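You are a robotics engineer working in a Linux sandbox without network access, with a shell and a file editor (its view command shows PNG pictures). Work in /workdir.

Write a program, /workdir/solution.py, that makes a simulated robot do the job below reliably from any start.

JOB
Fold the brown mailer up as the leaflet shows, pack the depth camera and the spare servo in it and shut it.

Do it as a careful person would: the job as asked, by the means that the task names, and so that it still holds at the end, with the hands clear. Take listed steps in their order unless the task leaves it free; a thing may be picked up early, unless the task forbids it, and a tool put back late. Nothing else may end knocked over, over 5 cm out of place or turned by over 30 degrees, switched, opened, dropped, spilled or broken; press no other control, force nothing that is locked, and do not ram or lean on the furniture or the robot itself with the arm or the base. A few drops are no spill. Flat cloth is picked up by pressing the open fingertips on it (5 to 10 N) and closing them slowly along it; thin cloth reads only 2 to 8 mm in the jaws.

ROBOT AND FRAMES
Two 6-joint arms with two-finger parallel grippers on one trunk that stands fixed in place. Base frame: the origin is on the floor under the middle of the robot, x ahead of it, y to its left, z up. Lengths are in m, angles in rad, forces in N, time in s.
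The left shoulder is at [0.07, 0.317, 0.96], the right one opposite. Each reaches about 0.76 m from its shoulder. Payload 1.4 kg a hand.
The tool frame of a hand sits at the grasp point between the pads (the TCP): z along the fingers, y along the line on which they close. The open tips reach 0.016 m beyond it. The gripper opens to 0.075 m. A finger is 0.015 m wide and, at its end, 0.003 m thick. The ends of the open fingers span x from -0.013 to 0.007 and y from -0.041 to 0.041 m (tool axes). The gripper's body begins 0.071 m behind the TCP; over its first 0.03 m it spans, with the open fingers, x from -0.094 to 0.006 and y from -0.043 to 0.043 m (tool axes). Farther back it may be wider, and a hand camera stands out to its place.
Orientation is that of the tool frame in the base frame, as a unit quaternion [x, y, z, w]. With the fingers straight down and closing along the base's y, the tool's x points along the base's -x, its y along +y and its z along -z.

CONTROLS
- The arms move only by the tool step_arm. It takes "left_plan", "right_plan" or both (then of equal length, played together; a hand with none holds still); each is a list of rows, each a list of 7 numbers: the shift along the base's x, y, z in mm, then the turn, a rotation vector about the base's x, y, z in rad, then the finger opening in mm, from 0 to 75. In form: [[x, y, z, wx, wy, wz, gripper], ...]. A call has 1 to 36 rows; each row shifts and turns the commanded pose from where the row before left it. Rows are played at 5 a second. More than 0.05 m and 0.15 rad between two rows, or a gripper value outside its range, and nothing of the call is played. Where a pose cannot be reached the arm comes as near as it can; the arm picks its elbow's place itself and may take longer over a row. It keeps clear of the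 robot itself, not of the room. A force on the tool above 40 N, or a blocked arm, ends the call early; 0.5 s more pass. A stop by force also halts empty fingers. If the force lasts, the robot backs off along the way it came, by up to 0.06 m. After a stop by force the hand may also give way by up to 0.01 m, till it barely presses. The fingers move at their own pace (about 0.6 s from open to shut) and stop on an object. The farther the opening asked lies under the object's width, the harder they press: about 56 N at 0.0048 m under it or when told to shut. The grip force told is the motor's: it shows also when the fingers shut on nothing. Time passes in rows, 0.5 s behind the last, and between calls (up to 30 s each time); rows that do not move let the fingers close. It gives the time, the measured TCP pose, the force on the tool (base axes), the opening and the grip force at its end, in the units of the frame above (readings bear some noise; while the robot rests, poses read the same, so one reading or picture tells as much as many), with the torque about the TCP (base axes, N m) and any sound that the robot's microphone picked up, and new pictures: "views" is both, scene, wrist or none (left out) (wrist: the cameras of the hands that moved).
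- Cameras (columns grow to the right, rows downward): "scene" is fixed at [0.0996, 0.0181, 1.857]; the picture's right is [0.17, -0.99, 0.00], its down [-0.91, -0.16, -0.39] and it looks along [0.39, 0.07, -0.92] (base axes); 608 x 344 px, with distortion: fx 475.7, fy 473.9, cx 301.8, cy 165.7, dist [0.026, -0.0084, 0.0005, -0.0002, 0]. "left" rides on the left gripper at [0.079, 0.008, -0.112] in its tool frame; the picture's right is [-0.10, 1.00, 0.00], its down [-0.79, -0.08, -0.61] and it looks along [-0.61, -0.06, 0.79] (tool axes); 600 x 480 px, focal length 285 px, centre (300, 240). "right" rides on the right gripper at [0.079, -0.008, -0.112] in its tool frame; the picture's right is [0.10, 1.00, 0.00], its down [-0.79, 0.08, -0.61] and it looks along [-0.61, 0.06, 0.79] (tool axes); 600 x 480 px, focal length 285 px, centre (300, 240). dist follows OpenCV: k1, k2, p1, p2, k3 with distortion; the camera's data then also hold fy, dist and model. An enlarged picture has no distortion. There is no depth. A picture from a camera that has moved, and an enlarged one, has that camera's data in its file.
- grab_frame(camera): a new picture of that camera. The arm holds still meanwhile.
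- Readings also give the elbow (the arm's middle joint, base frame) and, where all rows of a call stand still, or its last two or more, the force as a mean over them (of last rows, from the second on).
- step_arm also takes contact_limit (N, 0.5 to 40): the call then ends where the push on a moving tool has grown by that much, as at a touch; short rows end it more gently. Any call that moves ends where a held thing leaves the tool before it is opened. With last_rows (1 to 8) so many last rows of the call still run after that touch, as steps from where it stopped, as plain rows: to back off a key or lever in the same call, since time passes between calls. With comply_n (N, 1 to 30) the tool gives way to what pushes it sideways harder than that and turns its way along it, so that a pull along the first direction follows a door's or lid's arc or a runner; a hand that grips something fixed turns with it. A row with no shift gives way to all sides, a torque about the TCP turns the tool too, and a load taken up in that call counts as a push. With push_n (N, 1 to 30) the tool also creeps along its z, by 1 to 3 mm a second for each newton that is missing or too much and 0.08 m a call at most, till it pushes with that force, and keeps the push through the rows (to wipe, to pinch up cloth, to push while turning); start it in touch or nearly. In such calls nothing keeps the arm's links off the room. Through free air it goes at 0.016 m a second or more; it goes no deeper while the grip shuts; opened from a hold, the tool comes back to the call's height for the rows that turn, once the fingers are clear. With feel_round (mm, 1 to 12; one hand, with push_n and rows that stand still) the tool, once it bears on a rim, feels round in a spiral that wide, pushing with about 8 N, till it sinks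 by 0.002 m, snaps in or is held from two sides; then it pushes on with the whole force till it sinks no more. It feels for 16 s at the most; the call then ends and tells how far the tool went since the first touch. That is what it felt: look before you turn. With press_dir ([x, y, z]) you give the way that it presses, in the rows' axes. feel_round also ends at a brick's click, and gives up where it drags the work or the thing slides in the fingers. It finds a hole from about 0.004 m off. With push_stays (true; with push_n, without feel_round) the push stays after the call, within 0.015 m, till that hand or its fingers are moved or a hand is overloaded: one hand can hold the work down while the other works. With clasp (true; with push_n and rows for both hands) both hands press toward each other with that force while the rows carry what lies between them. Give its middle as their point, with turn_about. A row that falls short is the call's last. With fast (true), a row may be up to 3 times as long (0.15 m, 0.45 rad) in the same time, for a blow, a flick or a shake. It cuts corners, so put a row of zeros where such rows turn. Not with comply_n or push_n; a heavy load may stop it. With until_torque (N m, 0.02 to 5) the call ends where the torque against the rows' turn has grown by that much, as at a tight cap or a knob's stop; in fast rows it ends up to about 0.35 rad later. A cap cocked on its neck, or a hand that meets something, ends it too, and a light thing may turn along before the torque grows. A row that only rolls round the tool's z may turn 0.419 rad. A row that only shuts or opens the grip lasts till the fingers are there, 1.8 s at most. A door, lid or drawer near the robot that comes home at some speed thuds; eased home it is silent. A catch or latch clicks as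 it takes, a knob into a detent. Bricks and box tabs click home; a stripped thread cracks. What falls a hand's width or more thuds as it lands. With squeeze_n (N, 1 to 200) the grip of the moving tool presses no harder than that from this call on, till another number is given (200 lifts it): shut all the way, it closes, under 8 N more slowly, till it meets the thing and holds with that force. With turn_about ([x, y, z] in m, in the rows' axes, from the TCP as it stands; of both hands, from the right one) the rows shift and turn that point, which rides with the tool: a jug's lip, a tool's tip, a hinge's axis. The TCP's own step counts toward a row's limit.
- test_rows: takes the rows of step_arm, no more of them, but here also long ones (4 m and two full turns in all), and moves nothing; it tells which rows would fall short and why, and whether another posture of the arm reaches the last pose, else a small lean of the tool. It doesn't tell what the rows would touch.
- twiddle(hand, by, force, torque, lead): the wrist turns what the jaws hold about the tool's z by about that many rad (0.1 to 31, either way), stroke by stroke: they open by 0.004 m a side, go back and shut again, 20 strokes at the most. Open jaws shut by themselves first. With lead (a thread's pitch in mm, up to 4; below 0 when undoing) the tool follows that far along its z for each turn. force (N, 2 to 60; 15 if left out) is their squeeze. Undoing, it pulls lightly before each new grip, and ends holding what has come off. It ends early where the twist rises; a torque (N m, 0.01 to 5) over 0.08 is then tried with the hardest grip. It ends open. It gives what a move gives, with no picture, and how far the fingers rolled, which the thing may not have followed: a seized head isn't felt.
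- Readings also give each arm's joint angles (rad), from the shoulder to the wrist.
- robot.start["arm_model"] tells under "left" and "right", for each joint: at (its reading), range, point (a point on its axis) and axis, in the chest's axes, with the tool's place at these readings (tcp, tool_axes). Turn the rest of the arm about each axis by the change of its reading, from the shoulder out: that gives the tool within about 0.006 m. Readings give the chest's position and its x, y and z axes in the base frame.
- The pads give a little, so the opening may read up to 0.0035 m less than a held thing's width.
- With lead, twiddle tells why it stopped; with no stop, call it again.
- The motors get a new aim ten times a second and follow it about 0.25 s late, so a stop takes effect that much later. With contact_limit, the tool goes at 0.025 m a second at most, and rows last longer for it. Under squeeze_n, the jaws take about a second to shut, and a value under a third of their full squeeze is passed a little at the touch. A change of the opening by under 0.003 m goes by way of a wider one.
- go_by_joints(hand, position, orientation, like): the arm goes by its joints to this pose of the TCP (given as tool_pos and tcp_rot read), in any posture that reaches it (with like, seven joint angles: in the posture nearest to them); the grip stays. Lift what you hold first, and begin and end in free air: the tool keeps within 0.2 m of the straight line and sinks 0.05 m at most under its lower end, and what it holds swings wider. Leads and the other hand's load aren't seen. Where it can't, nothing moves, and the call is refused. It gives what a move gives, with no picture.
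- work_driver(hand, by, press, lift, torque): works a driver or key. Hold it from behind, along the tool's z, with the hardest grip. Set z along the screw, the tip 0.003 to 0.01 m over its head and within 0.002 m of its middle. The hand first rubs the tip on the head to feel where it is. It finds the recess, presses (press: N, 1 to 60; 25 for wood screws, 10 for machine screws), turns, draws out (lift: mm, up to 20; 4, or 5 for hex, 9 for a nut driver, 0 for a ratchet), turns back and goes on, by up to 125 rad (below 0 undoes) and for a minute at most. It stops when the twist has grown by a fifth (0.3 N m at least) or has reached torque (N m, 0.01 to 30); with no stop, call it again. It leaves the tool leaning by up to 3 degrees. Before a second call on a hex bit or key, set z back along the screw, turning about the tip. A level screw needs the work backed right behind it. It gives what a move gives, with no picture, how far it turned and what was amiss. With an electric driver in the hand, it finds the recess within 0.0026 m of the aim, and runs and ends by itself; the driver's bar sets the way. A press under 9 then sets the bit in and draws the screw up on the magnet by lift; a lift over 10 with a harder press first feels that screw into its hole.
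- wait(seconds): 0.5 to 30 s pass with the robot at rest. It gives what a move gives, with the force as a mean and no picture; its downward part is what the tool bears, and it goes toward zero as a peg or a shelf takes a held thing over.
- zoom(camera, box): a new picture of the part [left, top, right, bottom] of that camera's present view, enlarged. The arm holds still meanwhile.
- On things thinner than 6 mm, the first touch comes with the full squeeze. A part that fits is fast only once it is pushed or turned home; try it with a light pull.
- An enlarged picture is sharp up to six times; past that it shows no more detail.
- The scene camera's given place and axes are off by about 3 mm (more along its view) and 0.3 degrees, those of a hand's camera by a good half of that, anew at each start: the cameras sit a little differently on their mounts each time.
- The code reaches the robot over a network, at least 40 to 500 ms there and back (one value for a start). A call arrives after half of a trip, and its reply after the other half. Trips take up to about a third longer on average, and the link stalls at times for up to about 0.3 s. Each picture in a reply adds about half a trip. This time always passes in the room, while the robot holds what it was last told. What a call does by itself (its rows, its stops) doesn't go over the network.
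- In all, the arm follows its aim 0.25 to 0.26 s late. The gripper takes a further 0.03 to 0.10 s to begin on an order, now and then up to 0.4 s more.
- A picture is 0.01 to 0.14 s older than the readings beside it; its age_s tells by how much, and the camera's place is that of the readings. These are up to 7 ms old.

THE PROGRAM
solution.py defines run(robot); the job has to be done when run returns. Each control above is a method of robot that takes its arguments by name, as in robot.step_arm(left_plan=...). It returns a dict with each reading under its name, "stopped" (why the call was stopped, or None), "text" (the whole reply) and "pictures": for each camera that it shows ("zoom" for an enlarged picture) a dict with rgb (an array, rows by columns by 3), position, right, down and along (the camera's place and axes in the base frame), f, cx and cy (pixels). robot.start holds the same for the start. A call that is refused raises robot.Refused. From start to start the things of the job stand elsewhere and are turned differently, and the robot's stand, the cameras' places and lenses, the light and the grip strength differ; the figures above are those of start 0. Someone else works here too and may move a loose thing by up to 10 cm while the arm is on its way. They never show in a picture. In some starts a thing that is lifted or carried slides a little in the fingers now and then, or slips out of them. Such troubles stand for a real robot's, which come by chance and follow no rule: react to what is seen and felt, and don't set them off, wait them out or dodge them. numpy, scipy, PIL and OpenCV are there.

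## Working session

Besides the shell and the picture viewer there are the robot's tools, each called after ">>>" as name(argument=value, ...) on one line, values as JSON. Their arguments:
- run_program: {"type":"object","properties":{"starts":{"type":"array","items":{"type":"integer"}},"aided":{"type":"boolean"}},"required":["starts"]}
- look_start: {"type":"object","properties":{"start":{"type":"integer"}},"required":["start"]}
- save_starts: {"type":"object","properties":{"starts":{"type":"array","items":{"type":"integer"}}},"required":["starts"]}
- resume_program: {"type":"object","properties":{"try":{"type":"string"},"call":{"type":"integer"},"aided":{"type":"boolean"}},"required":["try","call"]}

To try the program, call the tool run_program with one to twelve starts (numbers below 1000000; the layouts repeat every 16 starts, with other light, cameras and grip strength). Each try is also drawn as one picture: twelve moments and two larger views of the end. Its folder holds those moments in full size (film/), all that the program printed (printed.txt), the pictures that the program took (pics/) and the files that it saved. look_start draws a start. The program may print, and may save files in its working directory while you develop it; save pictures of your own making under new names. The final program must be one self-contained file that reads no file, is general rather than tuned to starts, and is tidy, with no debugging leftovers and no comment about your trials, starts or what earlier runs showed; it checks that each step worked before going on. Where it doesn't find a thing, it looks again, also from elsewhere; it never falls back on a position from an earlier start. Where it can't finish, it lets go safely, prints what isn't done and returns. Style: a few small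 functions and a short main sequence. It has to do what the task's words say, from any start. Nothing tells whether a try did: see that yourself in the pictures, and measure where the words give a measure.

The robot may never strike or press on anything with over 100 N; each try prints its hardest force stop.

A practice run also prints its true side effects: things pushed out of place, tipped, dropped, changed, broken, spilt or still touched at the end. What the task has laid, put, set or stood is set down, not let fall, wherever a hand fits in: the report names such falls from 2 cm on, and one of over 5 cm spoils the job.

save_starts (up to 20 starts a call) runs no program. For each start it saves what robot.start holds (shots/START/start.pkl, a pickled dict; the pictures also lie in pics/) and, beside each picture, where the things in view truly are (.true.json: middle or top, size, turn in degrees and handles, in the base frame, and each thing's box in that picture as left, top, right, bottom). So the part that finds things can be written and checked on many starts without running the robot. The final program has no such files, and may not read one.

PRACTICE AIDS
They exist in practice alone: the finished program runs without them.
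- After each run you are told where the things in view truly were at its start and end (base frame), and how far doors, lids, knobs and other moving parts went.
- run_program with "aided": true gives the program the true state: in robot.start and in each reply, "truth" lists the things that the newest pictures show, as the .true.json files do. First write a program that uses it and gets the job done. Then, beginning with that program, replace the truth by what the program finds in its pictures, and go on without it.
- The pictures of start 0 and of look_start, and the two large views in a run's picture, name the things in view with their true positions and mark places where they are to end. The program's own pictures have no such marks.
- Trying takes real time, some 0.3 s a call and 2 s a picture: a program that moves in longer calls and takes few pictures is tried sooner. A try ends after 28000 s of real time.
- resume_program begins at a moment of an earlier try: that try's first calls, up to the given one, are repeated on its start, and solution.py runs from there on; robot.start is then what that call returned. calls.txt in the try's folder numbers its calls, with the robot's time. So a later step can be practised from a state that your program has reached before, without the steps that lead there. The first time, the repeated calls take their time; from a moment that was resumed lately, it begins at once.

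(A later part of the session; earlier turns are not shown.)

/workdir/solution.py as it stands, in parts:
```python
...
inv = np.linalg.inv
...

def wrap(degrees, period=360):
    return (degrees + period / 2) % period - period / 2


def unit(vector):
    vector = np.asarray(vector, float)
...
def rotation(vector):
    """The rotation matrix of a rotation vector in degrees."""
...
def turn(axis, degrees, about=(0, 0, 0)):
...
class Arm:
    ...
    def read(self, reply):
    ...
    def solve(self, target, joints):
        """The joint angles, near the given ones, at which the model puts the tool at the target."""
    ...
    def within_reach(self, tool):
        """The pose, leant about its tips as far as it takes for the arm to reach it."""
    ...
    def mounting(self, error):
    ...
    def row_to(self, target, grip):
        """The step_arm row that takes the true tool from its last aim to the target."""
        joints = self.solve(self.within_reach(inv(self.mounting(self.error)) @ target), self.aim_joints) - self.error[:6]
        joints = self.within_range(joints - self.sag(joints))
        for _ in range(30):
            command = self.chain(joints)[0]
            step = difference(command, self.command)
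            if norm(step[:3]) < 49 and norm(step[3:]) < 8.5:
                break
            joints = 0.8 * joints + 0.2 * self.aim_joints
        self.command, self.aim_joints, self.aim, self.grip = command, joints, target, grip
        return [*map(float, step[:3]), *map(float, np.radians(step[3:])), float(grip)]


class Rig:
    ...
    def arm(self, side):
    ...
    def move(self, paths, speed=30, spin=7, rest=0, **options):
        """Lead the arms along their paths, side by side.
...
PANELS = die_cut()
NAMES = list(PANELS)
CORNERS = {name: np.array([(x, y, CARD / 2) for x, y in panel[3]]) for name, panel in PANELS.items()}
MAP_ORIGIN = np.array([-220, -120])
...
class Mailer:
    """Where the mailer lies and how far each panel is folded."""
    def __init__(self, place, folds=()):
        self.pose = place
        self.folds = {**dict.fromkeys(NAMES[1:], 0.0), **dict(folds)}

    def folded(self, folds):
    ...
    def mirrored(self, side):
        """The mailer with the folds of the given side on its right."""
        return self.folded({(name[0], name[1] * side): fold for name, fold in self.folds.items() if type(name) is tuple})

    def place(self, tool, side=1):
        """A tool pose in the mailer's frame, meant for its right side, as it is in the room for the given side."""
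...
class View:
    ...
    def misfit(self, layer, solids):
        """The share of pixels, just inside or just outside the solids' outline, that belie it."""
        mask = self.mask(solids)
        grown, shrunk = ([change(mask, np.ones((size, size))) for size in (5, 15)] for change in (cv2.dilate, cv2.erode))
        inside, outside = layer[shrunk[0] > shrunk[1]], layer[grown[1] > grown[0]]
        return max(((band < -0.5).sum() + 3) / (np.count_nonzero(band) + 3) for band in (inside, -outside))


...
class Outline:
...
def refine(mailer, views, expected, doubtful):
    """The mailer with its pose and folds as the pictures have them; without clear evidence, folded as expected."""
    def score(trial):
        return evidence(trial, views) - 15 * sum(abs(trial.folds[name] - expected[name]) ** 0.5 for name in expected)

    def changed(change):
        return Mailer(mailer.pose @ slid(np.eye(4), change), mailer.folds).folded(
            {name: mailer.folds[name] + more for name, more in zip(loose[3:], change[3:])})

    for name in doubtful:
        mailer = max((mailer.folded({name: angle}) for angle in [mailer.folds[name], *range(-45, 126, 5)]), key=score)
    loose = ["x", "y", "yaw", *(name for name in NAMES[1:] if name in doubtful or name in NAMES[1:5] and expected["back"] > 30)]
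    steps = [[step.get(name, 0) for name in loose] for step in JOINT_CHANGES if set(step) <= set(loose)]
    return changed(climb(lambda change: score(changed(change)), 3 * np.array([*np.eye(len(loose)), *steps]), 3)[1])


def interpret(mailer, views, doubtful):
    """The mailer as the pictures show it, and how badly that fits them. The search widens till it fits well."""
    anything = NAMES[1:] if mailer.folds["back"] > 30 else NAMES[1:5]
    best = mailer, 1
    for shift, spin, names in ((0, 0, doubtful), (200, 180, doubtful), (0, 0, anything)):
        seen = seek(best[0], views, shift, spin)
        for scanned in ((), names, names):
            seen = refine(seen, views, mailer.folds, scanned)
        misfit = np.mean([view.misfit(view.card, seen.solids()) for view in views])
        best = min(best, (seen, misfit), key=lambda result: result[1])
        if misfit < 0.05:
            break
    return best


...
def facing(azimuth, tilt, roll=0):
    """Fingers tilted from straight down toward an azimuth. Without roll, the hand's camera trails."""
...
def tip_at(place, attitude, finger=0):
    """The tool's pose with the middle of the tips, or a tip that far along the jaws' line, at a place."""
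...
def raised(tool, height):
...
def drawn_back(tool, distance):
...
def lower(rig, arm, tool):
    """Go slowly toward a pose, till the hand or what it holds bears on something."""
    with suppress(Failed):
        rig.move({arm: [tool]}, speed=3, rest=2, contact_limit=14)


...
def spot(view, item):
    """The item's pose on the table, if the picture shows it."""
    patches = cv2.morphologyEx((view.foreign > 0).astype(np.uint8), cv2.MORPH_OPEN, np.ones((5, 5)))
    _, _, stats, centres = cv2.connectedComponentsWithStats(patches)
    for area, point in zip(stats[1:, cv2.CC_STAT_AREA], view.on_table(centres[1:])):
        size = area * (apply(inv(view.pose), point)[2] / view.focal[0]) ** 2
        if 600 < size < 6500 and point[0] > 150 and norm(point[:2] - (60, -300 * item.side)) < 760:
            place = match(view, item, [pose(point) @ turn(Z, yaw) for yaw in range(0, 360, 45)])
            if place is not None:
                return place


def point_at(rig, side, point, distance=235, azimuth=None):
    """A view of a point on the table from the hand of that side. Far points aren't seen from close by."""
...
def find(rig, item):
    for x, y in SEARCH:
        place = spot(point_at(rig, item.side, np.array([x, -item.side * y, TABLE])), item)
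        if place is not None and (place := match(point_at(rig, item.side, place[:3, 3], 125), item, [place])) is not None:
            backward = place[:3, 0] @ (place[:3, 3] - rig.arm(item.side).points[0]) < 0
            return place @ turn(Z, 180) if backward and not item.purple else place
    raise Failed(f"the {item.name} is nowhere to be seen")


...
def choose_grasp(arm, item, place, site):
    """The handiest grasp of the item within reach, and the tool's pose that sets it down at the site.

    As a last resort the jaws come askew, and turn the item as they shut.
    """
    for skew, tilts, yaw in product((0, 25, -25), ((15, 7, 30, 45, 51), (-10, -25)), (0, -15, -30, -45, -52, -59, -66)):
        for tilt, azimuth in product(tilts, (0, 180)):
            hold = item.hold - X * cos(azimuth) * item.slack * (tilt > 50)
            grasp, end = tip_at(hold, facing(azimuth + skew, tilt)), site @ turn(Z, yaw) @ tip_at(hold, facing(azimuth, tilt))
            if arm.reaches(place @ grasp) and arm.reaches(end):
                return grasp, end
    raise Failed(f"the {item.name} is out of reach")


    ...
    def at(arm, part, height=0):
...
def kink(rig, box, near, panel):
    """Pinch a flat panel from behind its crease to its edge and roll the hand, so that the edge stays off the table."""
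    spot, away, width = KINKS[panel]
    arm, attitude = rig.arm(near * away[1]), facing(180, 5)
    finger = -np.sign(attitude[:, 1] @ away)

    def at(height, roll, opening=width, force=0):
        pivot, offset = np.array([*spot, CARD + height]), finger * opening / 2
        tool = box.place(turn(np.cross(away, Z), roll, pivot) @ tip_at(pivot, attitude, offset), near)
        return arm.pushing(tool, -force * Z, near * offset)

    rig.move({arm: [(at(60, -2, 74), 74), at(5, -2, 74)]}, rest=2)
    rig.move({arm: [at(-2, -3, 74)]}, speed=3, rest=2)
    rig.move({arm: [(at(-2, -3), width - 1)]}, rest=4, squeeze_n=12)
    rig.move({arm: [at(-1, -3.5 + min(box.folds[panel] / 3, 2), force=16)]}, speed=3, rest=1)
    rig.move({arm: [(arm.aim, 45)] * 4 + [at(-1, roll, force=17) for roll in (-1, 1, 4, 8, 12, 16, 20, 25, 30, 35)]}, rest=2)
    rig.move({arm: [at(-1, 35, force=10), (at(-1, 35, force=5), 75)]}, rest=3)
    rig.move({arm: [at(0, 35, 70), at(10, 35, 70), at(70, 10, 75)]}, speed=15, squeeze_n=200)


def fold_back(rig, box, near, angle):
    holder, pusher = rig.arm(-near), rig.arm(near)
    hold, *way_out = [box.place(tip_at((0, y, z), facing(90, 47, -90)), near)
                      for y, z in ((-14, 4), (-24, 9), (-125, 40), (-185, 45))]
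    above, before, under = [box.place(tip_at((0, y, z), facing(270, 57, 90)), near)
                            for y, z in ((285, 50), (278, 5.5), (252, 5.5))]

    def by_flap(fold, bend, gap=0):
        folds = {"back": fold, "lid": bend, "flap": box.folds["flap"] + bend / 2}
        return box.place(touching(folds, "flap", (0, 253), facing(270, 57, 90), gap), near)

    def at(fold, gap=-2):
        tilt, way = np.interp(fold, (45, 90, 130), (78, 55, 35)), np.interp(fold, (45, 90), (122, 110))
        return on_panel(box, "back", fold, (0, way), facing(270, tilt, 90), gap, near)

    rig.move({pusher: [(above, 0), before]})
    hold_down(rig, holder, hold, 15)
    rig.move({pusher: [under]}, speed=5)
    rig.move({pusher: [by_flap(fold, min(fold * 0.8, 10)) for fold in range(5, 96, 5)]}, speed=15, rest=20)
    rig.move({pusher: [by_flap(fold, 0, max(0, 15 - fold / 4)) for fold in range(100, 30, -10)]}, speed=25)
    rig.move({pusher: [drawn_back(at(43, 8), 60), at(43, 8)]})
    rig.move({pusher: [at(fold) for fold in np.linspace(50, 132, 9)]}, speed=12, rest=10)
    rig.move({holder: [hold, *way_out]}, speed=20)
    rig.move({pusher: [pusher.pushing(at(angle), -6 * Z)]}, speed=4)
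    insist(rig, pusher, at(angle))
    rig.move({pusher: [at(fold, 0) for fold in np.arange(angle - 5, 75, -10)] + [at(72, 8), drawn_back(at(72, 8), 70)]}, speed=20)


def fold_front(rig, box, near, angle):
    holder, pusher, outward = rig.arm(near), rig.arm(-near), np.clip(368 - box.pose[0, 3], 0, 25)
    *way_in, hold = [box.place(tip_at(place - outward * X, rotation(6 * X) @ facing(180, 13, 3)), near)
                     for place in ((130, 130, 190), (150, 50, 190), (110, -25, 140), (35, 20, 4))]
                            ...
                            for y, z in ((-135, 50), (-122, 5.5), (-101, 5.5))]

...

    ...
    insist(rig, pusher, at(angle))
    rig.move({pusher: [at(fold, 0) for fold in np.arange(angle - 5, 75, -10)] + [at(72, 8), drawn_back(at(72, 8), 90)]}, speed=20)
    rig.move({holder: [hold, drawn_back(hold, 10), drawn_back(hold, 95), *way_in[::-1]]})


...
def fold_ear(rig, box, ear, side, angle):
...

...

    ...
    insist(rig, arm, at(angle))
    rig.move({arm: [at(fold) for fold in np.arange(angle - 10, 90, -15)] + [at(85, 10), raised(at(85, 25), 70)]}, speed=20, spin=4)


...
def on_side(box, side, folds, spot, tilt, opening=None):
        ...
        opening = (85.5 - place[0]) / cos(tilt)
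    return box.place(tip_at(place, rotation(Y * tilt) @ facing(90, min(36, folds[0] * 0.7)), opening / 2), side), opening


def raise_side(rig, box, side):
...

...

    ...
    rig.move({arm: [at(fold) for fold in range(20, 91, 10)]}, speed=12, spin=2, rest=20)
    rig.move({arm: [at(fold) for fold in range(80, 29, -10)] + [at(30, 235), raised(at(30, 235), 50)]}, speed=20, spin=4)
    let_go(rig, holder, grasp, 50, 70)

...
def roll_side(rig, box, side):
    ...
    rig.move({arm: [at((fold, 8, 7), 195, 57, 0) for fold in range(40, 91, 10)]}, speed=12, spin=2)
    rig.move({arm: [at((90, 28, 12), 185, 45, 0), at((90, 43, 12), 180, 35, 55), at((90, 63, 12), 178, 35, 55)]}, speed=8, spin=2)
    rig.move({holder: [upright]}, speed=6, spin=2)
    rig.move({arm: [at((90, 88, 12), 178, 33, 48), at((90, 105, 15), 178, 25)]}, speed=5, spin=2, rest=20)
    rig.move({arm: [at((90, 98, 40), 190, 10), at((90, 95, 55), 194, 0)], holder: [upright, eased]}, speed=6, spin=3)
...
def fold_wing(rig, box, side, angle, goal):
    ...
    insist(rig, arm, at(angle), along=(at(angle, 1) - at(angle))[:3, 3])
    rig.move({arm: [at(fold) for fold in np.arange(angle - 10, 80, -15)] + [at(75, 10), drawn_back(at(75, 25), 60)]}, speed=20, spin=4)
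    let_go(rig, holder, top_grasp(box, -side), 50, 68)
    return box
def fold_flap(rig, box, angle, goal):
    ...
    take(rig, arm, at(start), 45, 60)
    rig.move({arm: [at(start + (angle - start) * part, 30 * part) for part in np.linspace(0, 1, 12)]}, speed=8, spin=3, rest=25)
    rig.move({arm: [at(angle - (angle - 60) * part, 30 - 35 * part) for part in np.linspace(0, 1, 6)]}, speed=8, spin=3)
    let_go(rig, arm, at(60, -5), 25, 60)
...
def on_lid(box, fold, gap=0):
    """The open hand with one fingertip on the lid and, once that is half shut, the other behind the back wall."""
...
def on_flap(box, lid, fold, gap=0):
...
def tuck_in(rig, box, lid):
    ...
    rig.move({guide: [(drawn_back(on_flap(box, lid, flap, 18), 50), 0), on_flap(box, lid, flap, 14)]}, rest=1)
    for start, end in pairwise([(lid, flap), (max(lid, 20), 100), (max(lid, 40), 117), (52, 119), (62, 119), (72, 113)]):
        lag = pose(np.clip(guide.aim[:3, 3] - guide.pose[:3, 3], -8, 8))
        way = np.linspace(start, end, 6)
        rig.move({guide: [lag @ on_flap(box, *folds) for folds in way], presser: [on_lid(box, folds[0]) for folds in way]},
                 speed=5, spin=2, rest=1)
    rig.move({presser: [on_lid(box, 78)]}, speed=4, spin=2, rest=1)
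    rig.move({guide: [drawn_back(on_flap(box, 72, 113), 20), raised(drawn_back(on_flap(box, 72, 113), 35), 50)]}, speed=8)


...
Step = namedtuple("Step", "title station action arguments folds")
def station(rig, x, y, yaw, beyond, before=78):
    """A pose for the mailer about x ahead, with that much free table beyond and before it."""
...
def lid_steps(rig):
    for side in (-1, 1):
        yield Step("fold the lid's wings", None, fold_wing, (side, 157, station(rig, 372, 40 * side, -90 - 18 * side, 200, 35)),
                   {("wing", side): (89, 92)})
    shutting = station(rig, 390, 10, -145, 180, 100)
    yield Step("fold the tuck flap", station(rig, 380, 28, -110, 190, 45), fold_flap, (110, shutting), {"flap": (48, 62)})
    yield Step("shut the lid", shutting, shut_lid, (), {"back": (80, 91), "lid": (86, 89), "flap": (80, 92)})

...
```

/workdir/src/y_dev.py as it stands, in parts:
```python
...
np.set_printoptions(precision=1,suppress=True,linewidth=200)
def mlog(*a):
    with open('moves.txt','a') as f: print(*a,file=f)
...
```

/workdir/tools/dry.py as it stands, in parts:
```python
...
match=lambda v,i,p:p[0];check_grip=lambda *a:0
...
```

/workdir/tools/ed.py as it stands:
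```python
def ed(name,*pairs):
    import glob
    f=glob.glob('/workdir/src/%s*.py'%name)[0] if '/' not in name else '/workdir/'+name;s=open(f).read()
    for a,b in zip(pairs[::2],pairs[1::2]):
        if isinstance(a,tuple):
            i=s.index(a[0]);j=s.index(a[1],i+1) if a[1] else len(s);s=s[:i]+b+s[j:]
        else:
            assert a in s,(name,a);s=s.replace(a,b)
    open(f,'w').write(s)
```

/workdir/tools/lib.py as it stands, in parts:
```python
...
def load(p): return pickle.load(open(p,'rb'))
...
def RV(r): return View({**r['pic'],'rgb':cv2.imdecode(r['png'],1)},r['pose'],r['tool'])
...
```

```bash
cd /workdir && cp solution.py old/final_before_tidy.py && cat > /tmp/t1.py <<'E'
exec(open('/workdir/tools/ed.py').read())
ed('a_math','''def wrap(degrees, period=360):
    return (degrees + period / 2) % period - period / 2


''','')
ed('y_dev','def mlog(*a):','def wrap(degrees, period=360): return (degrees + period / 2) % period - period / 2\ndef mlog(*a):')
ed('b_arm','''        joints = self.solve(self.within_reach(inv(self.mounting(self.error)) @ target), self.aim_joints) - self.error[:6]
''','''        tool = self.within_reach(inv(self.mounting(self.error)) @ target)
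        joints = self.solve(tool, self.aim_joints) - self.error[:6]
''')
ed('c_model','''        return self.folded({(name[0], name[1] * side): fold for name, fold in self.folds.items() if type(name) is tuple})
''','''        return self.folded({(name[0], name[1] * side): fold
                            for name, fold in self.folds.items() if isinstance(name, tuple)})
''')
ed('d_vision','''        grown, shrunk = ([change(mask, np.ones((size, size))) for size in (5, 15)] for change in (cv2.dilate, cv2.erode))
''','''        grown, shrunk = ([change(mask, np.ones((size, size))) for size in (5, 15)]
                         for change in (cv2.dilate, cv2.erode))
''','''    loose = ["x", "y", "yaw", *(name for name in NAMES[1:] if name in doubtful or name in NAMES[1:5] and expected["back"] > 30)]
''','''    standing = SPINE if expected["back"] > 30 else ()
    loose = ["x", "y", "yaw", *(name for name in HINGED if name in doubtful or name in standing)]
''','anything = NAMES[1:] if mailer.folds["back"] > 30 else NAMES[1:5]','anything = HINGED if mailer.folds["back"] > 30 else SPINE')
ed('c_model','NAMES = list(PANELS)\n','HINGED = [name for name in PANELS if name != "floor"]\nSPINE = ["front", "back", "lid", "flap"]\n','NAMES[1:]','HINGED')
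ed('e_hands','''        with suppress(Failed):
            rig.move({arm: [(arm.pose, min(arm.opening + 20 * (1 < arm.opening < 25), 75))]}, speed=5, rest=3, squeeze_n=200)
''','''        opening = min(arm.opening + 20 * (1 < arm.opening < 25), 75)
        with suppress(Failed):
            rig.move({arm: [(arm.pose, opening)]}, speed=5, rest=3, squeeze_n=200)
''')
ed('f_items','''        if place is not None and (place := match(point_at(rig, item.side, place[:3, 3], 125), item, [place])) is not None:
''','''        if place is not None:
            place = match(point_at(rig, item.side, place[:3, 3], 125), item, [place])
        if place is not None:
''','''            grasp, end = tip_at(hold, facing(azimuth + skew, tilt)), site @ turn(Z, yaw) @ tip_at(hold, facing(azimuth, tilt))
''','''            grasp = tip_at(hold, facing(azimuth + skew, tilt))
            end = site @ turn(Z, yaw) @ tip_at(hold, facing(azimuth, tilt))
''')
ed('g_steps','''    rig.move({arm: [(arm.aim, 45)] * 4 + [at(-1, roll, force=17) for roll in (-1, 1, 4, 8, 12, 16, 20, 25, 30, 35)]}, rest=2)
''','''    rolling = [at(-1, roll, force=17) for roll in (-1, 1, 4, 8, 12, 16, 20, 25, 30, 35)]
    rig.move({arm: [(arm.aim, 45)] * 4 + rolling}, rest=2)
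''','''    rig.move({pusher: [at(fold, 0) for fold in np.arange(angle - 5, 75, -10)] + [at(72, 8), drawn_back(at(72, 8), 70)]}, speed=20)
''','''    easing = [at(fold, 0) for fold in np.arange(angle - 5, 75, -10)]
    rig.move({pusher: [*easing, at(72, 8), drawn_back(at(72, 8), 70)]}, speed=20)
''','''    rig.move({pusher: [at(fold, 0) for fold in np.arange(angle - 5, 75, -10)] + [at(72, 8), drawn_back(at(72, 8), 90)]}, speed=20)
''','''    easing = [at(fold, 0) for fold in np.arange(angle - 5, 75, -10)]
    rig.move({pusher: [*easing, at(72, 8), drawn_back(at(72, 8), 90)]}, speed=20)
''','''    rig.move({arm: [at(fold) for fold in np.arange(angle - 10, 90, -15)] + [at(85, 10), raised(at(85, 25), 70)]}, speed=20, spin=4)
''','''    easing = [at(fold) for fold in np.arange(angle - 10, 90, -15)]
    rig.move({arm: [*easing, at(85, 10), raised(at(85, 25), 70)]}, speed=20, spin=4)
''','''    return box.place(tip_at(place, rotation(Y * tilt) @ facing(90, min(36, folds[0] * 0.7)), opening / 2), side), opening
''','''    attitude = rotation(Y * tilt) @ facing(90, min(36, folds[0] * 0.7))
    return box.place(tip_at(place, attitude, opening / 2), side), opening
''','''    rig.move({arm: [at(fold) for fold in range(80, 29, -10)] + [at(30, 235), raised(at(30, 235), 50)]}, speed=20, spin=4)
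''','''    easing = [at(fold) for fold in range(80, 29, -10)]
    rig.move({arm: [*easing, at(30, 235), raised(at(30, 235), 50)]}, speed=20, spin=4)
''','''at((90, 63, 12), 178, 35, 55)]}, speed=8, spin=2)
''','''at((90, 63, 12), 178, 35, 55)]},
             speed=8, spin=2)
''')
ed('h_close','''    rig.move({arm: [at(fold) for fold in np.arange(angle - 10, 80, -15)] + [at(75, 10), drawn_back(at(75, 25), 60)]}, speed=20, spin=4)
''','''    easing = [at(fold) for fold in np.arange(angle - 10, 80, -15)]
    rig.move({arm: [*easing, at(75, 10), drawn_back(at(75, 25), 60)]}, speed=20, spin=4)
''','''for part in np.linspace(0, 1, 12)]}, speed=8, spin=3, rest=25)''','''for part in np.linspace(0, 1, 12)]},
             speed=8, spin=3, rest=25)''',
'''    for start, end in pairwise([(lid, flap), (max(lid, 20), 100), (max(lid, 40), 117), (52, 119), (62, 119), (72, 113)]):
''','''    stages = [(lid, flap), (max(lid, 20), 100), (max(lid, 40), 117), (52, 119), (62, 119), (72, 113)]
    for start, end in pairwise(stages):
''','''for folds in way], presser: [on_lid(box, folds[0]) for folds in way]},
                 speed=5, spin=2, rest=1)''','''for folds in way],
                  presser: [on_lid(box, folds[0]) for folds in way]}, speed=5, spin=2, rest=1)''',
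'''    rig.move({guide: [drawn_back(on_flap(box, 72, 113), 20), raised(drawn_back(on_flap(box, 72, 113), 35), 50)]}, speed=8)
''','''    last = on_flap(box, *stages[-1])
    rig.move({guide: [drawn_back(last, 20), raised(drawn_back(last, 35), 50)]}, speed=8)
''')
ed('i_main','''        yield Step("fold the lid's wings", None, fold_wing, (side, 157, station(rig, 372, 40 * side, -90 - 18 * side, 200, 35)),
                   {("wing", side): (89, 92)})
    shutting = station(rig, 390, 10, -145, 180, 100)
    yield Step("fold the tuck flap", station(rig, 380, 28, -110, 190, 45), fold_flap, (110, shutting), {"flap": (48, 62)})
''','''        askew = station(rig, 372, 40 * side, -90 - 18 * side, 200, 35)
        yield Step("fold the lid's wings", None, fold_wing, (side, 157, askew), {("wing", side): (89, 92)})
    creasing, shutting = station(rig, 380, 28, -110, 190, 45), station(rig, 390, 10, -145, 180, 100)
    yield Step("fold the tuck flap", creasing, fold_flap, (110, shutting), {"flap": (48, 62)})
''')
E
python3 /tmp/t1.py && python3 tools/build.py final && python3 tools/unused.py; grep -n NAMES solution.py; grep -ln "NAMES" tools/*.py; cat tools/lib.py | head -20; cat tools/dry.py
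```

```text
tools/d4.py
tools/p1.py
tools/p5.py
tools/v1.py
import sys,pickle,glob,os,json
for _f in sorted(glob.glob('/workdir/src/[a-x]_*.py')):exec(compile(open(_f).read(),_f,'exec'))
np.set_printoptions(precision=1,suppress=True,linewidth=200)
def tbox(r):
    t=[x for x in r['truth'] if x['name']=='brown mailer'][0]
    return pose([t['centre'][0]*1000,t['centre'][1]*1000,740])@turn(Z,t['yaw'])
def load(p): return pickle.load(open(p,'rb'))
def grid(I,cols,out='v/a.png',scale=1):
    h=max(i.shape[0] for i in I);w=max(i.shape[1] for i in I);M=np.zeros((h*-(-len(I)//cols),w*cols,3),np.uint8)
    for k,i in enumerate(I):M[k//cols*h:k//cols*h+i.shape[0],k%cols*w:k%cols*w+i.shape[1]]=np.clip(i,0,255)
    if scale!=1:M=cv2.resize(M,None,fx=scale,fy=scale,interpolation=cv2.INTER_AREA)
    cv2.imwrite('/workdir/'+out,M[:,:,::-1])
def RV(r): return View({**r['pic'],'rgb':cv2.imdecode(r['png'],1)},r['pose'],r['tool'])
def REC(run,start): return {r['n']:r for r in load('/workdir/runs/%03d_start%d/rec.pkl'%(run,start))}
LONG={'lid':'lid','flap':'flap','B':'back','F':'front',**{a+k:(n,s) for a,s in(('L',-1),('R',1)) for k,n in dict(w='wing',B='back ear',F='front ear',o='outer',t='top',i='inner').items()}}
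def TM(r): return Mailer(r['B'],{LONG[k]:v for k,v in r['A'].items()})
def layer(l): return np.dstack([l*127+128]*3)
def overlay(v,solids,hand=True):
    im=np.clip(v.rgb,0,255).astype('u1').copy()
    for s in solids:cv2.polylines(im,[cv2.convexHull(np.round(v.project(s)*8).astype('i4'))],1,(255,0,0),1,cv2.LINE_AA,3)
exec(open('/workdir/tools/plan.py').read())
EDGE={2:350,**dict.fromkeys((0,9,11,14),300),**dict.fromkeys((4,7,8,13,15),250),**dict.fromkeys((1,3,6,10),200),5:150,12:150}
def truth(s):
    T={t['name']:t for f in glob.glob('/workdir/shots/%d/pics/*true.json'%s) for t in json.load(open(f))['things']}
    return {n[-5:]:pose([T[n]['centre'][0]*1000,T[n]['centre'][1]*1000,740])@turn(Z,T[n]['yaw']+90*(n=='spare servo')) for n in('brown mailer','spare servo','depth camera')}
class Dry(Rig):
    def __init__(s,n):
        S=load('/workdir/shots/%d/start.pkl'%n);s.left,s.right=s.arms=Arm(S,'left'),Arm(S,'right');s.rows=[];s.box=None;s.n=0;s.heard='';s.T=truth(n)
        s.free_strip=(EDGE[n],{5:575,12:610}.get(n,EDGE[n]+450))
    def look(s,a):return None
    def play(s,rows,opt):
        g=f=sys._getframe(2);s.n+=1
        while g and not isinstance(B:=g.f_locals.get('box',g.f_locals.get('blank')),Mailer):g=g.f_back
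        for i in range(len(next(iter(rows.values())))):
            for a in rows:a.row_to(*rows[a][i]);a.joints=a.aim_joints+1e-6;a.opening=max(a.grip,2.5)
            s.rows.append((('%s:%d'%(f.f_code.co_name,f.f_lineno),s.n,B),{k:(s.arm(k).aim,s.arm(k).grip) for k in SIDES}))
        s.heard='click'
    def report(s,before,after,limit=0.5):
        by={};out=[]
        for tag,h in s.rows:by.setdefault(tag,[]).append(h)
        last='obse'
        for (tag,_,box),H in by.items():
            box=box or before;panels=last[:4]=='obse' or tag[:4] in('obse','lies','poin','pack','pick');last=tag
            F=FR(box.folds) if panels else []
            K=[(F,{k:(inv(box.pose)@T,g,{'x':0,**({'front':45,'lid':45,'flap':45} if tag[:4]=='take' else {})}) for k,(T,g) in h.items()}) for h in H[::-max(1,len(H)//12)]]
            w=[x for x in worst(K,[box.pose],s.free_strip[1]-5-box.pose[0,3]) if x[0]<limit]
            if w and fmt(w,1)[-2:] not in ''.join(out[-1:]):out+=['%s[%d] %s'%(tag,len(K),fmt(w,3))]
        s.rows=[];return out
Arm.pushing=lambda s,t,f,finger=0:t
def observe(rig,box,doubtful=()):
    rig.move({a:[(beside(a,box),75)] for a in rig.arms});rig.box=box;return box
def find(rig,item):
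    point_at(rig,item.side,np.array([420,-item.side*350,TABLE]));return rig.T[item.name[-5:]]
def parking_place(rig,item,place,box):
    P=pose((max(rig.free_strip[0]+85,380),-item.side*max(402,295-item.side*box.middle()[1]),TABLE));point_at(rig,item.side,P[:3,3]);rig.T[item.name[-5:]]=P@turn(Z,0);return P
match=lambda v,i,p:p[0];check_grip=lambda *a:0
def survey(rig,blank):
    n=''
    for vp in SURVEY:
        goals={a:beside(a,blank,*vp) for a in rig.arms}
        arms=[a for a in goals if a.reaches(goals[a])];n+=''.join(a.name[0] for a in arms)+' '
        rig.move({a:[(goals[a] if a in arms else a.aim,75)] for a in goals},speed=40)
    if n.count('lr')<len(SURVEY):print('  survey',n)
    return observe(rig,blank)
def find_blank(rig):
    rig.move({a:[(aside(a),75)] for a in rig.arms});return Mailer(rig.T['ailer'])
def dry(n,full=True):
    print('layout',n);r=Dry(n);j=Job(r)
    def go(f,*a):
        b=r.box or Mailer(r.T['ailer']);f(*a)
        for l in r.report(b,r.box):print('  ',j.title[-12:],l)
    go(j.lay_out)
    if full:
        for st in tray_steps(r,j.near):go(j.do,st)
        for it in ITEMS:go(j.pack,it)
        for st in lid_steps(r):go(j.do,st)
if __name__=='__main__':
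    for a in sys.argv[1:]:
        try:dry(int(a.rstrip('f')),a[-1]=='f')
        except Failed as e:print('  FAILED',e)
```

```bash
cd /workdir && grep -n "NAMES" tools/plan.py tools/lib.py src/*; timeout 500 python3 tools/dry.py 12f | cut -c1-150 | head -30; cat > /tmp/t2.py <<'E'
exec(open('/workdir/tools/lib.py').read())
R=load('/workdir/runs/064_start55/rec.pkl');k=0
for i,r in enumerate(R):
    if 'M' in r:
        k+=1
        if k%5==0:
            S,mf=interpret(Mailer(*r['M']),[RV(R[i-1]),RV(r)],r['doubtful'])
            print(r['n'],mf,abs(S.pose-r['S'][0]).max(),max(abs(S.folds[n]-r['S'][1][n]) for n in S.folds))
E
python3 /tmp/t2.py; grep -n "truth\|DEV\|open(" solution.py
```

```text
layout 12
101 0.009806540426975255 0.0 0.0
157 0.00953948082980341 0.0 0.0
266 0.0008065600360832343 0.0 0.0
356 0.0014233439707585116 0.0 0.0
438 0.005546413035982652 0.0 0.0
542 0.005459178839391539 0.0 0.0Traceback (most recent call last):
  File "/workdir/tools/dry.py", line 59, in <module>
    try:dry(int(a.rstrip('f')),a[-1]=='f')
        ~~~^^^^^^^^^^^^^^^^^^^^^^^^^^^^^^^
  File "/workdir/tools/dry.py", line 52, in dry
    go(j.lay_out)
    ~~^^^^^^^^^^^
  File "/workdir/tools/dry.py", line 51, in go
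    for l in r.report(b,r.box):print('  ',j.title[-12:],l)
             ~~~~~~~~^^^^^^^^^
  File "/workdir/tools/dry.py", line 26, in report
    w=[x for x in worst(K,[box.pose],s.free_strip[1]-5-box.pose[0,3]) if x[0]<limit]
                  ~~~~~^^^^^^^^^^^^^^^^^^^^^^^^^^^^^^^^^^^^^^^^^^^^^^
  File "<string>", line 66, in worst
  File "<string>", line 55, in margins
  File "<string>", line 31, in ik
NameError: name 'wrap' is not defined
```

```bash
cd /workdir && echo "
def wrap(degrees, period=360): return (degrees + period / 2) % period - period / 2" >> tools/lib.py && timeout 550 python3 tools/dry.py 12f | cut -c1-150 | head -30; python3 tools/build.py final; md5sum solution.py; cp solution.py old/final_A.py
```

```text
layout 12
   e mailer out point_at:58[23] Rbase@3=-21
   e mailer out pick_up:85[4] Rbody@0=-31 Rbase@3=-19
   e mailer out pick_up:89[5] Rbody@0=-25 Rbase@0=-2
   e mailer out park:129[17] Rbody@16=-16
   e mailer out drag:74[4] Rbody@0=-5
   e front wall fold_front:72[5] arms@1=-0
   he tuck flap fold_flap:41[12] arms@0=-1
8c5082264332992b73c01c5476e7e20d  solution.py
```

>>> run_program(starts=[100,101,102,103,104,105,106,107,108,109,110,111])

```text
start 100: the program ran to its end; ended at 1186 s after 499 calls; force stops 0; side effects: none; picture: runs/065_start100/film.png
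truly, at the start (base frame, m): brown mailer middle [0.427, -0.009, 0.741], turned -68.0 degrees; depth camera middle [0.41, -0.363, 0.749], turned -140.0 degrees; brown mailer inside top [0.43, -0.008, 0.743], turned -68.0 degrees; spare servo middle [0.497, 0.174, 0.75], turned 75.0 degrees; brown mailer left inner wall middle [0.359, 0.159, 0.741], turned to -0.0 degrees (shut 90.0, open 0.0); brown mailer left wall top middle [0.371, 0.128, 0.741], turned to -0.0 degrees (shut 90.0, open 0.0)
truly, at the end (base frame, m): brown mailer middle [0.399, 0.013, 0.741], turned -143.0 degrees; brown mailer right wall top middle [0.335, -0.035, 0.802], turned to 91.6 degrees (shut 90.0, open 0.0); brown mailer left wall top middle [0.464, 0.061, 0.802], turned to 91.7 degrees (shut 90.0, open 0.0); brown mailer left front ear middle [0.445, 0.086, 0.772], turned to 89.4 degrees (shut 90.0, open 0.0); brown mailer front wall middle [0.367, 0.056, 0.772], turned to 85.9 degrees (shut 90.0, open 0.0); brown mailer tuck flap middle [0.37, 0.052, 0.771], turned to 88.3 degrees (shut 90.0, open 0.0); brown mailer right lid wing middle [0.343, -0.031, 0.778], turned to 92.1 degrees (shut 90.0, open 0.0); brown mailer left lid wing middle [0.458, 0.056, 0.778], turned to 89.0 degrees (shut 90.0, open 0.0); brown mailer back wall middle [0.43, -0.027, 0.772], turned to 91.3 degrees (shut 90.0, open 0.0); brown mailer right outer wall middle [0.333, -0.037, 0.772], turned to 89.5 degrees (shut 90.0, open 0.0); brown mailer left outer wall middle [0.466, 0.063, 0.772], turned to 89.5 degrees (shut 90.0, open 0.0); brown mailer right inner wall middle [0.338, -0.033, 0.773], turned to 87.7 degrees (shut 90.0, open 0.0); brown mailer left inner wall middle [0.461, 0.059, 0.773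], turned to 87.7 degrees (shut 90.0, open 0.0); brown mailer lid middle [0.4, 0.013, 0.8], turned to 91.2 degrees (shut 90.0, open 0.0); leaflet middle [0.812, -0.047, 0.873], turned -96.0 degrees
truly, parts that move: brown mailer left inner wall turns from 90 (shut) to 0 (open) degrees: -0 at the start, -0.1 to 110.5 on the way, 87.7 at the end; brown mailer left wall top turns from 90 (shut) to 0 (open) degrees: -0 at the start, -0.1 to 96.6 on the way, 91.7 at the end; brown mailer right front ear turns from 90 (shut) to 0 (open) degrees: -0 at the start, -25 to 171.1 on the way, 89.4 at the end; brown mailer left outer wall turns from 90 (shut) to 0 (open) degrees: -0 at the start, -0 to 91 on the way, 89.5 at the end; brown mailer right inner wall turns from 90 (shut) to 0 (open) degrees: -0 at the start, -0 to 110.9 on the way, 87.7 at the end; brown mailer right wall top turns from 90 (shut) to 0 (open) degrees: -0 at the start, -0.1 to 92.8 on the way, 91.6 at the end; brown mailer left front ear turns from 90 (shut) to 0 (open) degrees: -0 at the start, -25 to 170.3 on the way, 89.4 at the end; brown mailer left back ear turns from 90 (shut) to 0 (open) degrees: 0 at the start, -17.7 to 158 on the way, 89.5 at the end
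The mailer is folded, packed and shut.

start 101: the program ran to its end; ended at 1337 s after 505 calls; force stops 0; side effects: none; picture: runs/065_start101/film.png
truly, at the start (base frame, m): brown mailer middle [0.327, 0.03, 0.741], turned -72.0 degrees; depth camera middle [0.385, -0.248, 0.749], turned 157.0 degrees; brown mailer inside top [0.33, 0.031, 0.743], turned -72.0 degrees; spare servo middle [0.373, 0.349, 0.75], turned 43.0 degrees; brown mailer right outer wall middle [0.363, -0.078, 0.741], turned to -0.0 degrees (shut 90.0, open 0.0); brown mailer right front ear middle [0.283, -0.093, 0.741], turned to -0.0 degrees (shut 90.0, open 0.0); brown mailer right wall top middle [0.374, -0.11, 0.741], turned to -0.0 degrees (shut 90.0, open 0.0); brown mailer right inner wall middle [0.384, -0.141, 0.741], turned to -0.0 degrees (shut 90.0, open 0.0); brown mailer right back ear middle [0.436, -0.042, 0.741], turned to 0.0 degrees (shut 90.0, open 0.0); brown mailer front wall middle [0.249, 0.004, 0.741], turned to 0.0 degrees (shut 90.0, open 0.0); brown mailer left back ear middle [0.371, 0.153, 0.741], turned to 0.0 degrees (shut 90.0, open 0.0); brown mailer left wall top middle [0.28, 0.17, 0.741], turned to -0.0 degrees (shut 90.0, open 0.0); brown mailer left inner wall middle [0.269, 0.202, 0.741], turned to -0.0 degrees (shut 90.0, open 0.0); brown mailer left outer wall middle [0.291, 0.138, 0.741], turned to -0.0 degrees (shut 90.0, open 0.0); brown mailer back wall middle [0.405, 0.056, 0.741], turned to -0.0 degrees (shut 90.0, open 0.0); brown mailer left lid wing middle [0.451, 0.171, 0.741], turned to 0.0 degrees (shut 90.0, open 0.0)
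truly, at the end (base frame, m): brown mailer left wall top middle [0.467, 0.063, 0.802], turned to 91.8 degrees (shut 90.0, open 0.0); brown mailer left front ear middle [0.448, 0.087, 0.772], turned to 89.4 degrees (shut 90.0, open 0.0); brown mailer right wall top middle [0.339, -0.035, 0.802], turned to 91.7 degrees (shut 90.0, open 0.0); brown mailer front wall middle [0.37, 0.056, 0.772], turned to 85.9 degrees (shut 90.0, open 0.0); brown mailer tuck flap middle [0.373, 0.053, 0.771], turned to 88.1 degrees (shut 90.0, open 0.0); brown mailer left lid wing middle [0.461, 0.057, 0.778], turned to 89.0 degrees (shut 90.0, open 0.0); brown mailer left outer wall middle [0.469, 0.065, 0.772], turned to 89.5 degrees (shut 90.0, open 0.0); brown mailer left inner wall middle [0.464, 0.06, 0.773], turned to 87.5 degrees (shut 90.0, open 0.0); brown mailer right lid wing middle [0.346, -0.031, 0.778], turned to 89.0 degrees (shut 90.0, open 0.0); brown mailer right outer wall middle [0.337, -0.037, 0.772], turned to 89.5 degrees (shut 90.0, open 0.0); brown mailer lid middle [0.403, 0.014, 0.8], turned to 91.4 degrees (shut 90.0, open 0.0); brown mailer right inner wall middle [0.342, -0.033, 0.773], turned to 87.6 degrees (shut 90.0, open 0.0); brown mailer back wall middle [0.434, -0.026, 0.772], turned to 91.3 degrees (shut 90.0, open 0.0); leaflet middle [0.704, 0.0, 0.873], turned -96.0 degrees; duct tape middle [0.715, -0.35, 0.764], turned -90.0 degrees
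truly, parts that move: brown mailer right outer wall turns from 90 (shut) to 0 (open) degrees: -0 at the start, -0 to 91.3 on the way, 89.5 at the end; brown mailer right front ear turns from 90 (shut) to 0 (open) degrees: -0 at the start, -27.9 to 168.9 on the way, 89.4 at the end; brown mailer right wall top turns from 90 (shut) to 0 (open) degrees: -0 at the start, -0.2 to 96.7 on the way, 91.7 at the end; brown mailer right inner wall turns from 90 (shut) to 0 (open) degrees: -0 at the start, -0.1 to 109.7 on the way, 87.6 at the end; brown mailer right back ear turns from 90 (shut) to 0 (open) degrees: 0 at the start, -12.2 to 156.2 on the way, 89.5 at the end; brown mailer front wall turns from 90 (shut) to 0 (open) degrees: 0 at the start, 0 to 147 on the way, 85.9 at the end; brown mailer left back ear turns from 90 (shut) to 0 (open) degrees: 0 at the start, -12.2 to 162.7 on the way, 89.5 at the end; brown mailer left wall top turns from 90 (shut) to 0 (open) degrees: -0 at the start, -0.1 to 98.1 on the way, 91.8 at the end
The mailer is folded, packed and shut.

start 102: the program ran to its end; ended at 1185 s after 475 calls; force stops 0; side effects: none; picture: runs/065_start102/film.png
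truly, at the start (base frame, m): brown mailer middle [0.426, -0.114, 0.741], turned -18.0 degrees; depth camera middle [0.387, -0.394, 0.749], turned -171.0 degrees; brown mailer inside top [0.427, -0.11, 0.743], turned -18.0 degrees; spare servo middle [0.333, 0.08, 0.75], turned 61.0 degrees; brown mailer left back ear middle [0.353, -0.006, 0.741], turned to 0.0 degrees (shut 90.0, open 0.0); brown mailer left inner wall middle [0.254, -0.058, 0.741], turned to -0.0 degrees (shut 90.0, open 0.0); brown mailer left wall top middle [0.285, -0.068, 0.741], turned to -0.0 degrees (shut 90.0, open 0.0); brown mailer left lid wing middle [0.386, 0.07, 0.741], turned to 0.0 degrees (shut 90.0, open 0.0); brown mailer left outer wall middle [0.317, -0.079, 0.741], turned to -0.0 degrees (shut 90.0, open 0.0); brown mailer back wall middle [0.451, -0.036, 0.741], turned to -0.0 degrees (shut 90.0, open 0.0); brown mailer left front ear middle [0.303, -0.159, 0.741], turned to -0.0 degrees (shut 90.0, open 0.0); brown mailer lid middle [0.476, 0.04, 0.741], turned to -0.0 degrees (shut 90.0, open 0.0); brown mailer front wall middle [0.401, -0.192, 0.741], turned to 0.0 degrees (shut 90.0, open 0.0); brown mailer tuck flap middle [0.5, 0.113, 0.741], turned to -0.0 degrees (shut 90.0, open 0.0); brown mailer right front ear middle [0.498, -0.222, 0.741], turned to -0.0 degrees (shut 90.0, open 0.0); brown mailer right lid wing middle [0.566, 0.011, 0.741], turned to 0.0 degrees (shut 90.0, open 0.0)
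truly, at the end (base frame, m): brown mailer right wall top middle [0.332, -0.038, 0.802], turned to 91.8 degrees (shut 90.0, open 0.0); brown mailer left wall top middle [0.46, 0.058, 0.802], turned to 91.8 degrees (shut 90.0, open 0.0); brown mailer left front ear middle [0.441, 0.083, 0.772], turned to 89.4 degrees (shut 90.0, open 0.0); brown mailer front wall middle [0.363, 0.053, 0.772], turned to 86.5 degrees (shut 90.0, open 0.0); brown mailer tuck flap middle [0.366, 0.049, 0.771], turned to 88.1 degrees (shut 90.0, open 0.0); brown mailer right lid wing middle [0.341, -0.033, 0.778], turned to 96.2 degrees (shut 90.0, open 0.0); brown mailer left lid wing middle [0.454, 0.053, 0.778], turned to 89.0 degrees (shut 90.0, open 0.0); brown mailer back wall middle [0.426, -0.03, 0.772], turned to 91.3 degrees (shut 90.0, open 0.0); brown mailer left outer wall middle [0.462, 0.06, 0.772], turned to 89.5 degrees (shut 90.0, open 0.0); brown mailer right outer wall middle [0.329, -0.04, 0.772], turned to 89.5 degrees (shut 90.0, open 0.0); brown mailer left inner wall middle [0.457, 0.056, 0.773], turned to 87.5 degrees (shut 90.0, open 0.0); brown mailer right inner wall middle [0.335, -0.036, 0.773], turned to 87.5 degrees (shut 90.0, open 0.0); brown mailer lid middle [0.396, 0.01, 0.8], turned to 91.4 degrees (shut 90.0, open 0.0); leaflet middle [0.761, 0.019, 0.873], turned -88.0 degrees
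truly, parts that move: brown mailer left back ear turns from 90 (shut) to 0 (open) degrees: 0 at the start, -16.4 to 160.7 on the way, 89.5 at the end; brown mailer left inner wall turns from 90 (shut) to 0 (open) degrees: -0 at the start, -0.1 to 111 on the way, 87.5 at the end; brown mailer left wall top turns from 90 (shut) to 0 (open) degrees: -0 at the start, -0.1 to 97.5 on the way, 91.8 at the end; brown mailer left lid wing turns from 90 (shut) to 0 (open) degrees: 0 at the start, 0 to 152.5 on the way, 89 at the end; brown mailer left outer wall turns from 90 (shut) to 0 (open) degrees: -0 at the start, -0 to 90.8 on the way, 89.5 at the end; brown mailer back wall turns from 90 (shut) to 0 (open) degrees: -0 at the start, -0.2 to 143.8 on the way, 91.3 at the end; brown mailer left front ear turns from 90 (shut) to 0 (open) degrees: -0 at the start, -32.8 to 168.2 on the way, 89.4 at the end; brown mailer lid turns from 90 (shut) to 0 (open) degrees: -0 at the start, -19.1 to 91.4 on the way, 91.4 at the end
The mailer is folded, packed and shut.

start 103: the program ran to its end; ended at 1237 s after 526 calls; force stops 0; side effects: none; picture: runs/065_start103/film.png
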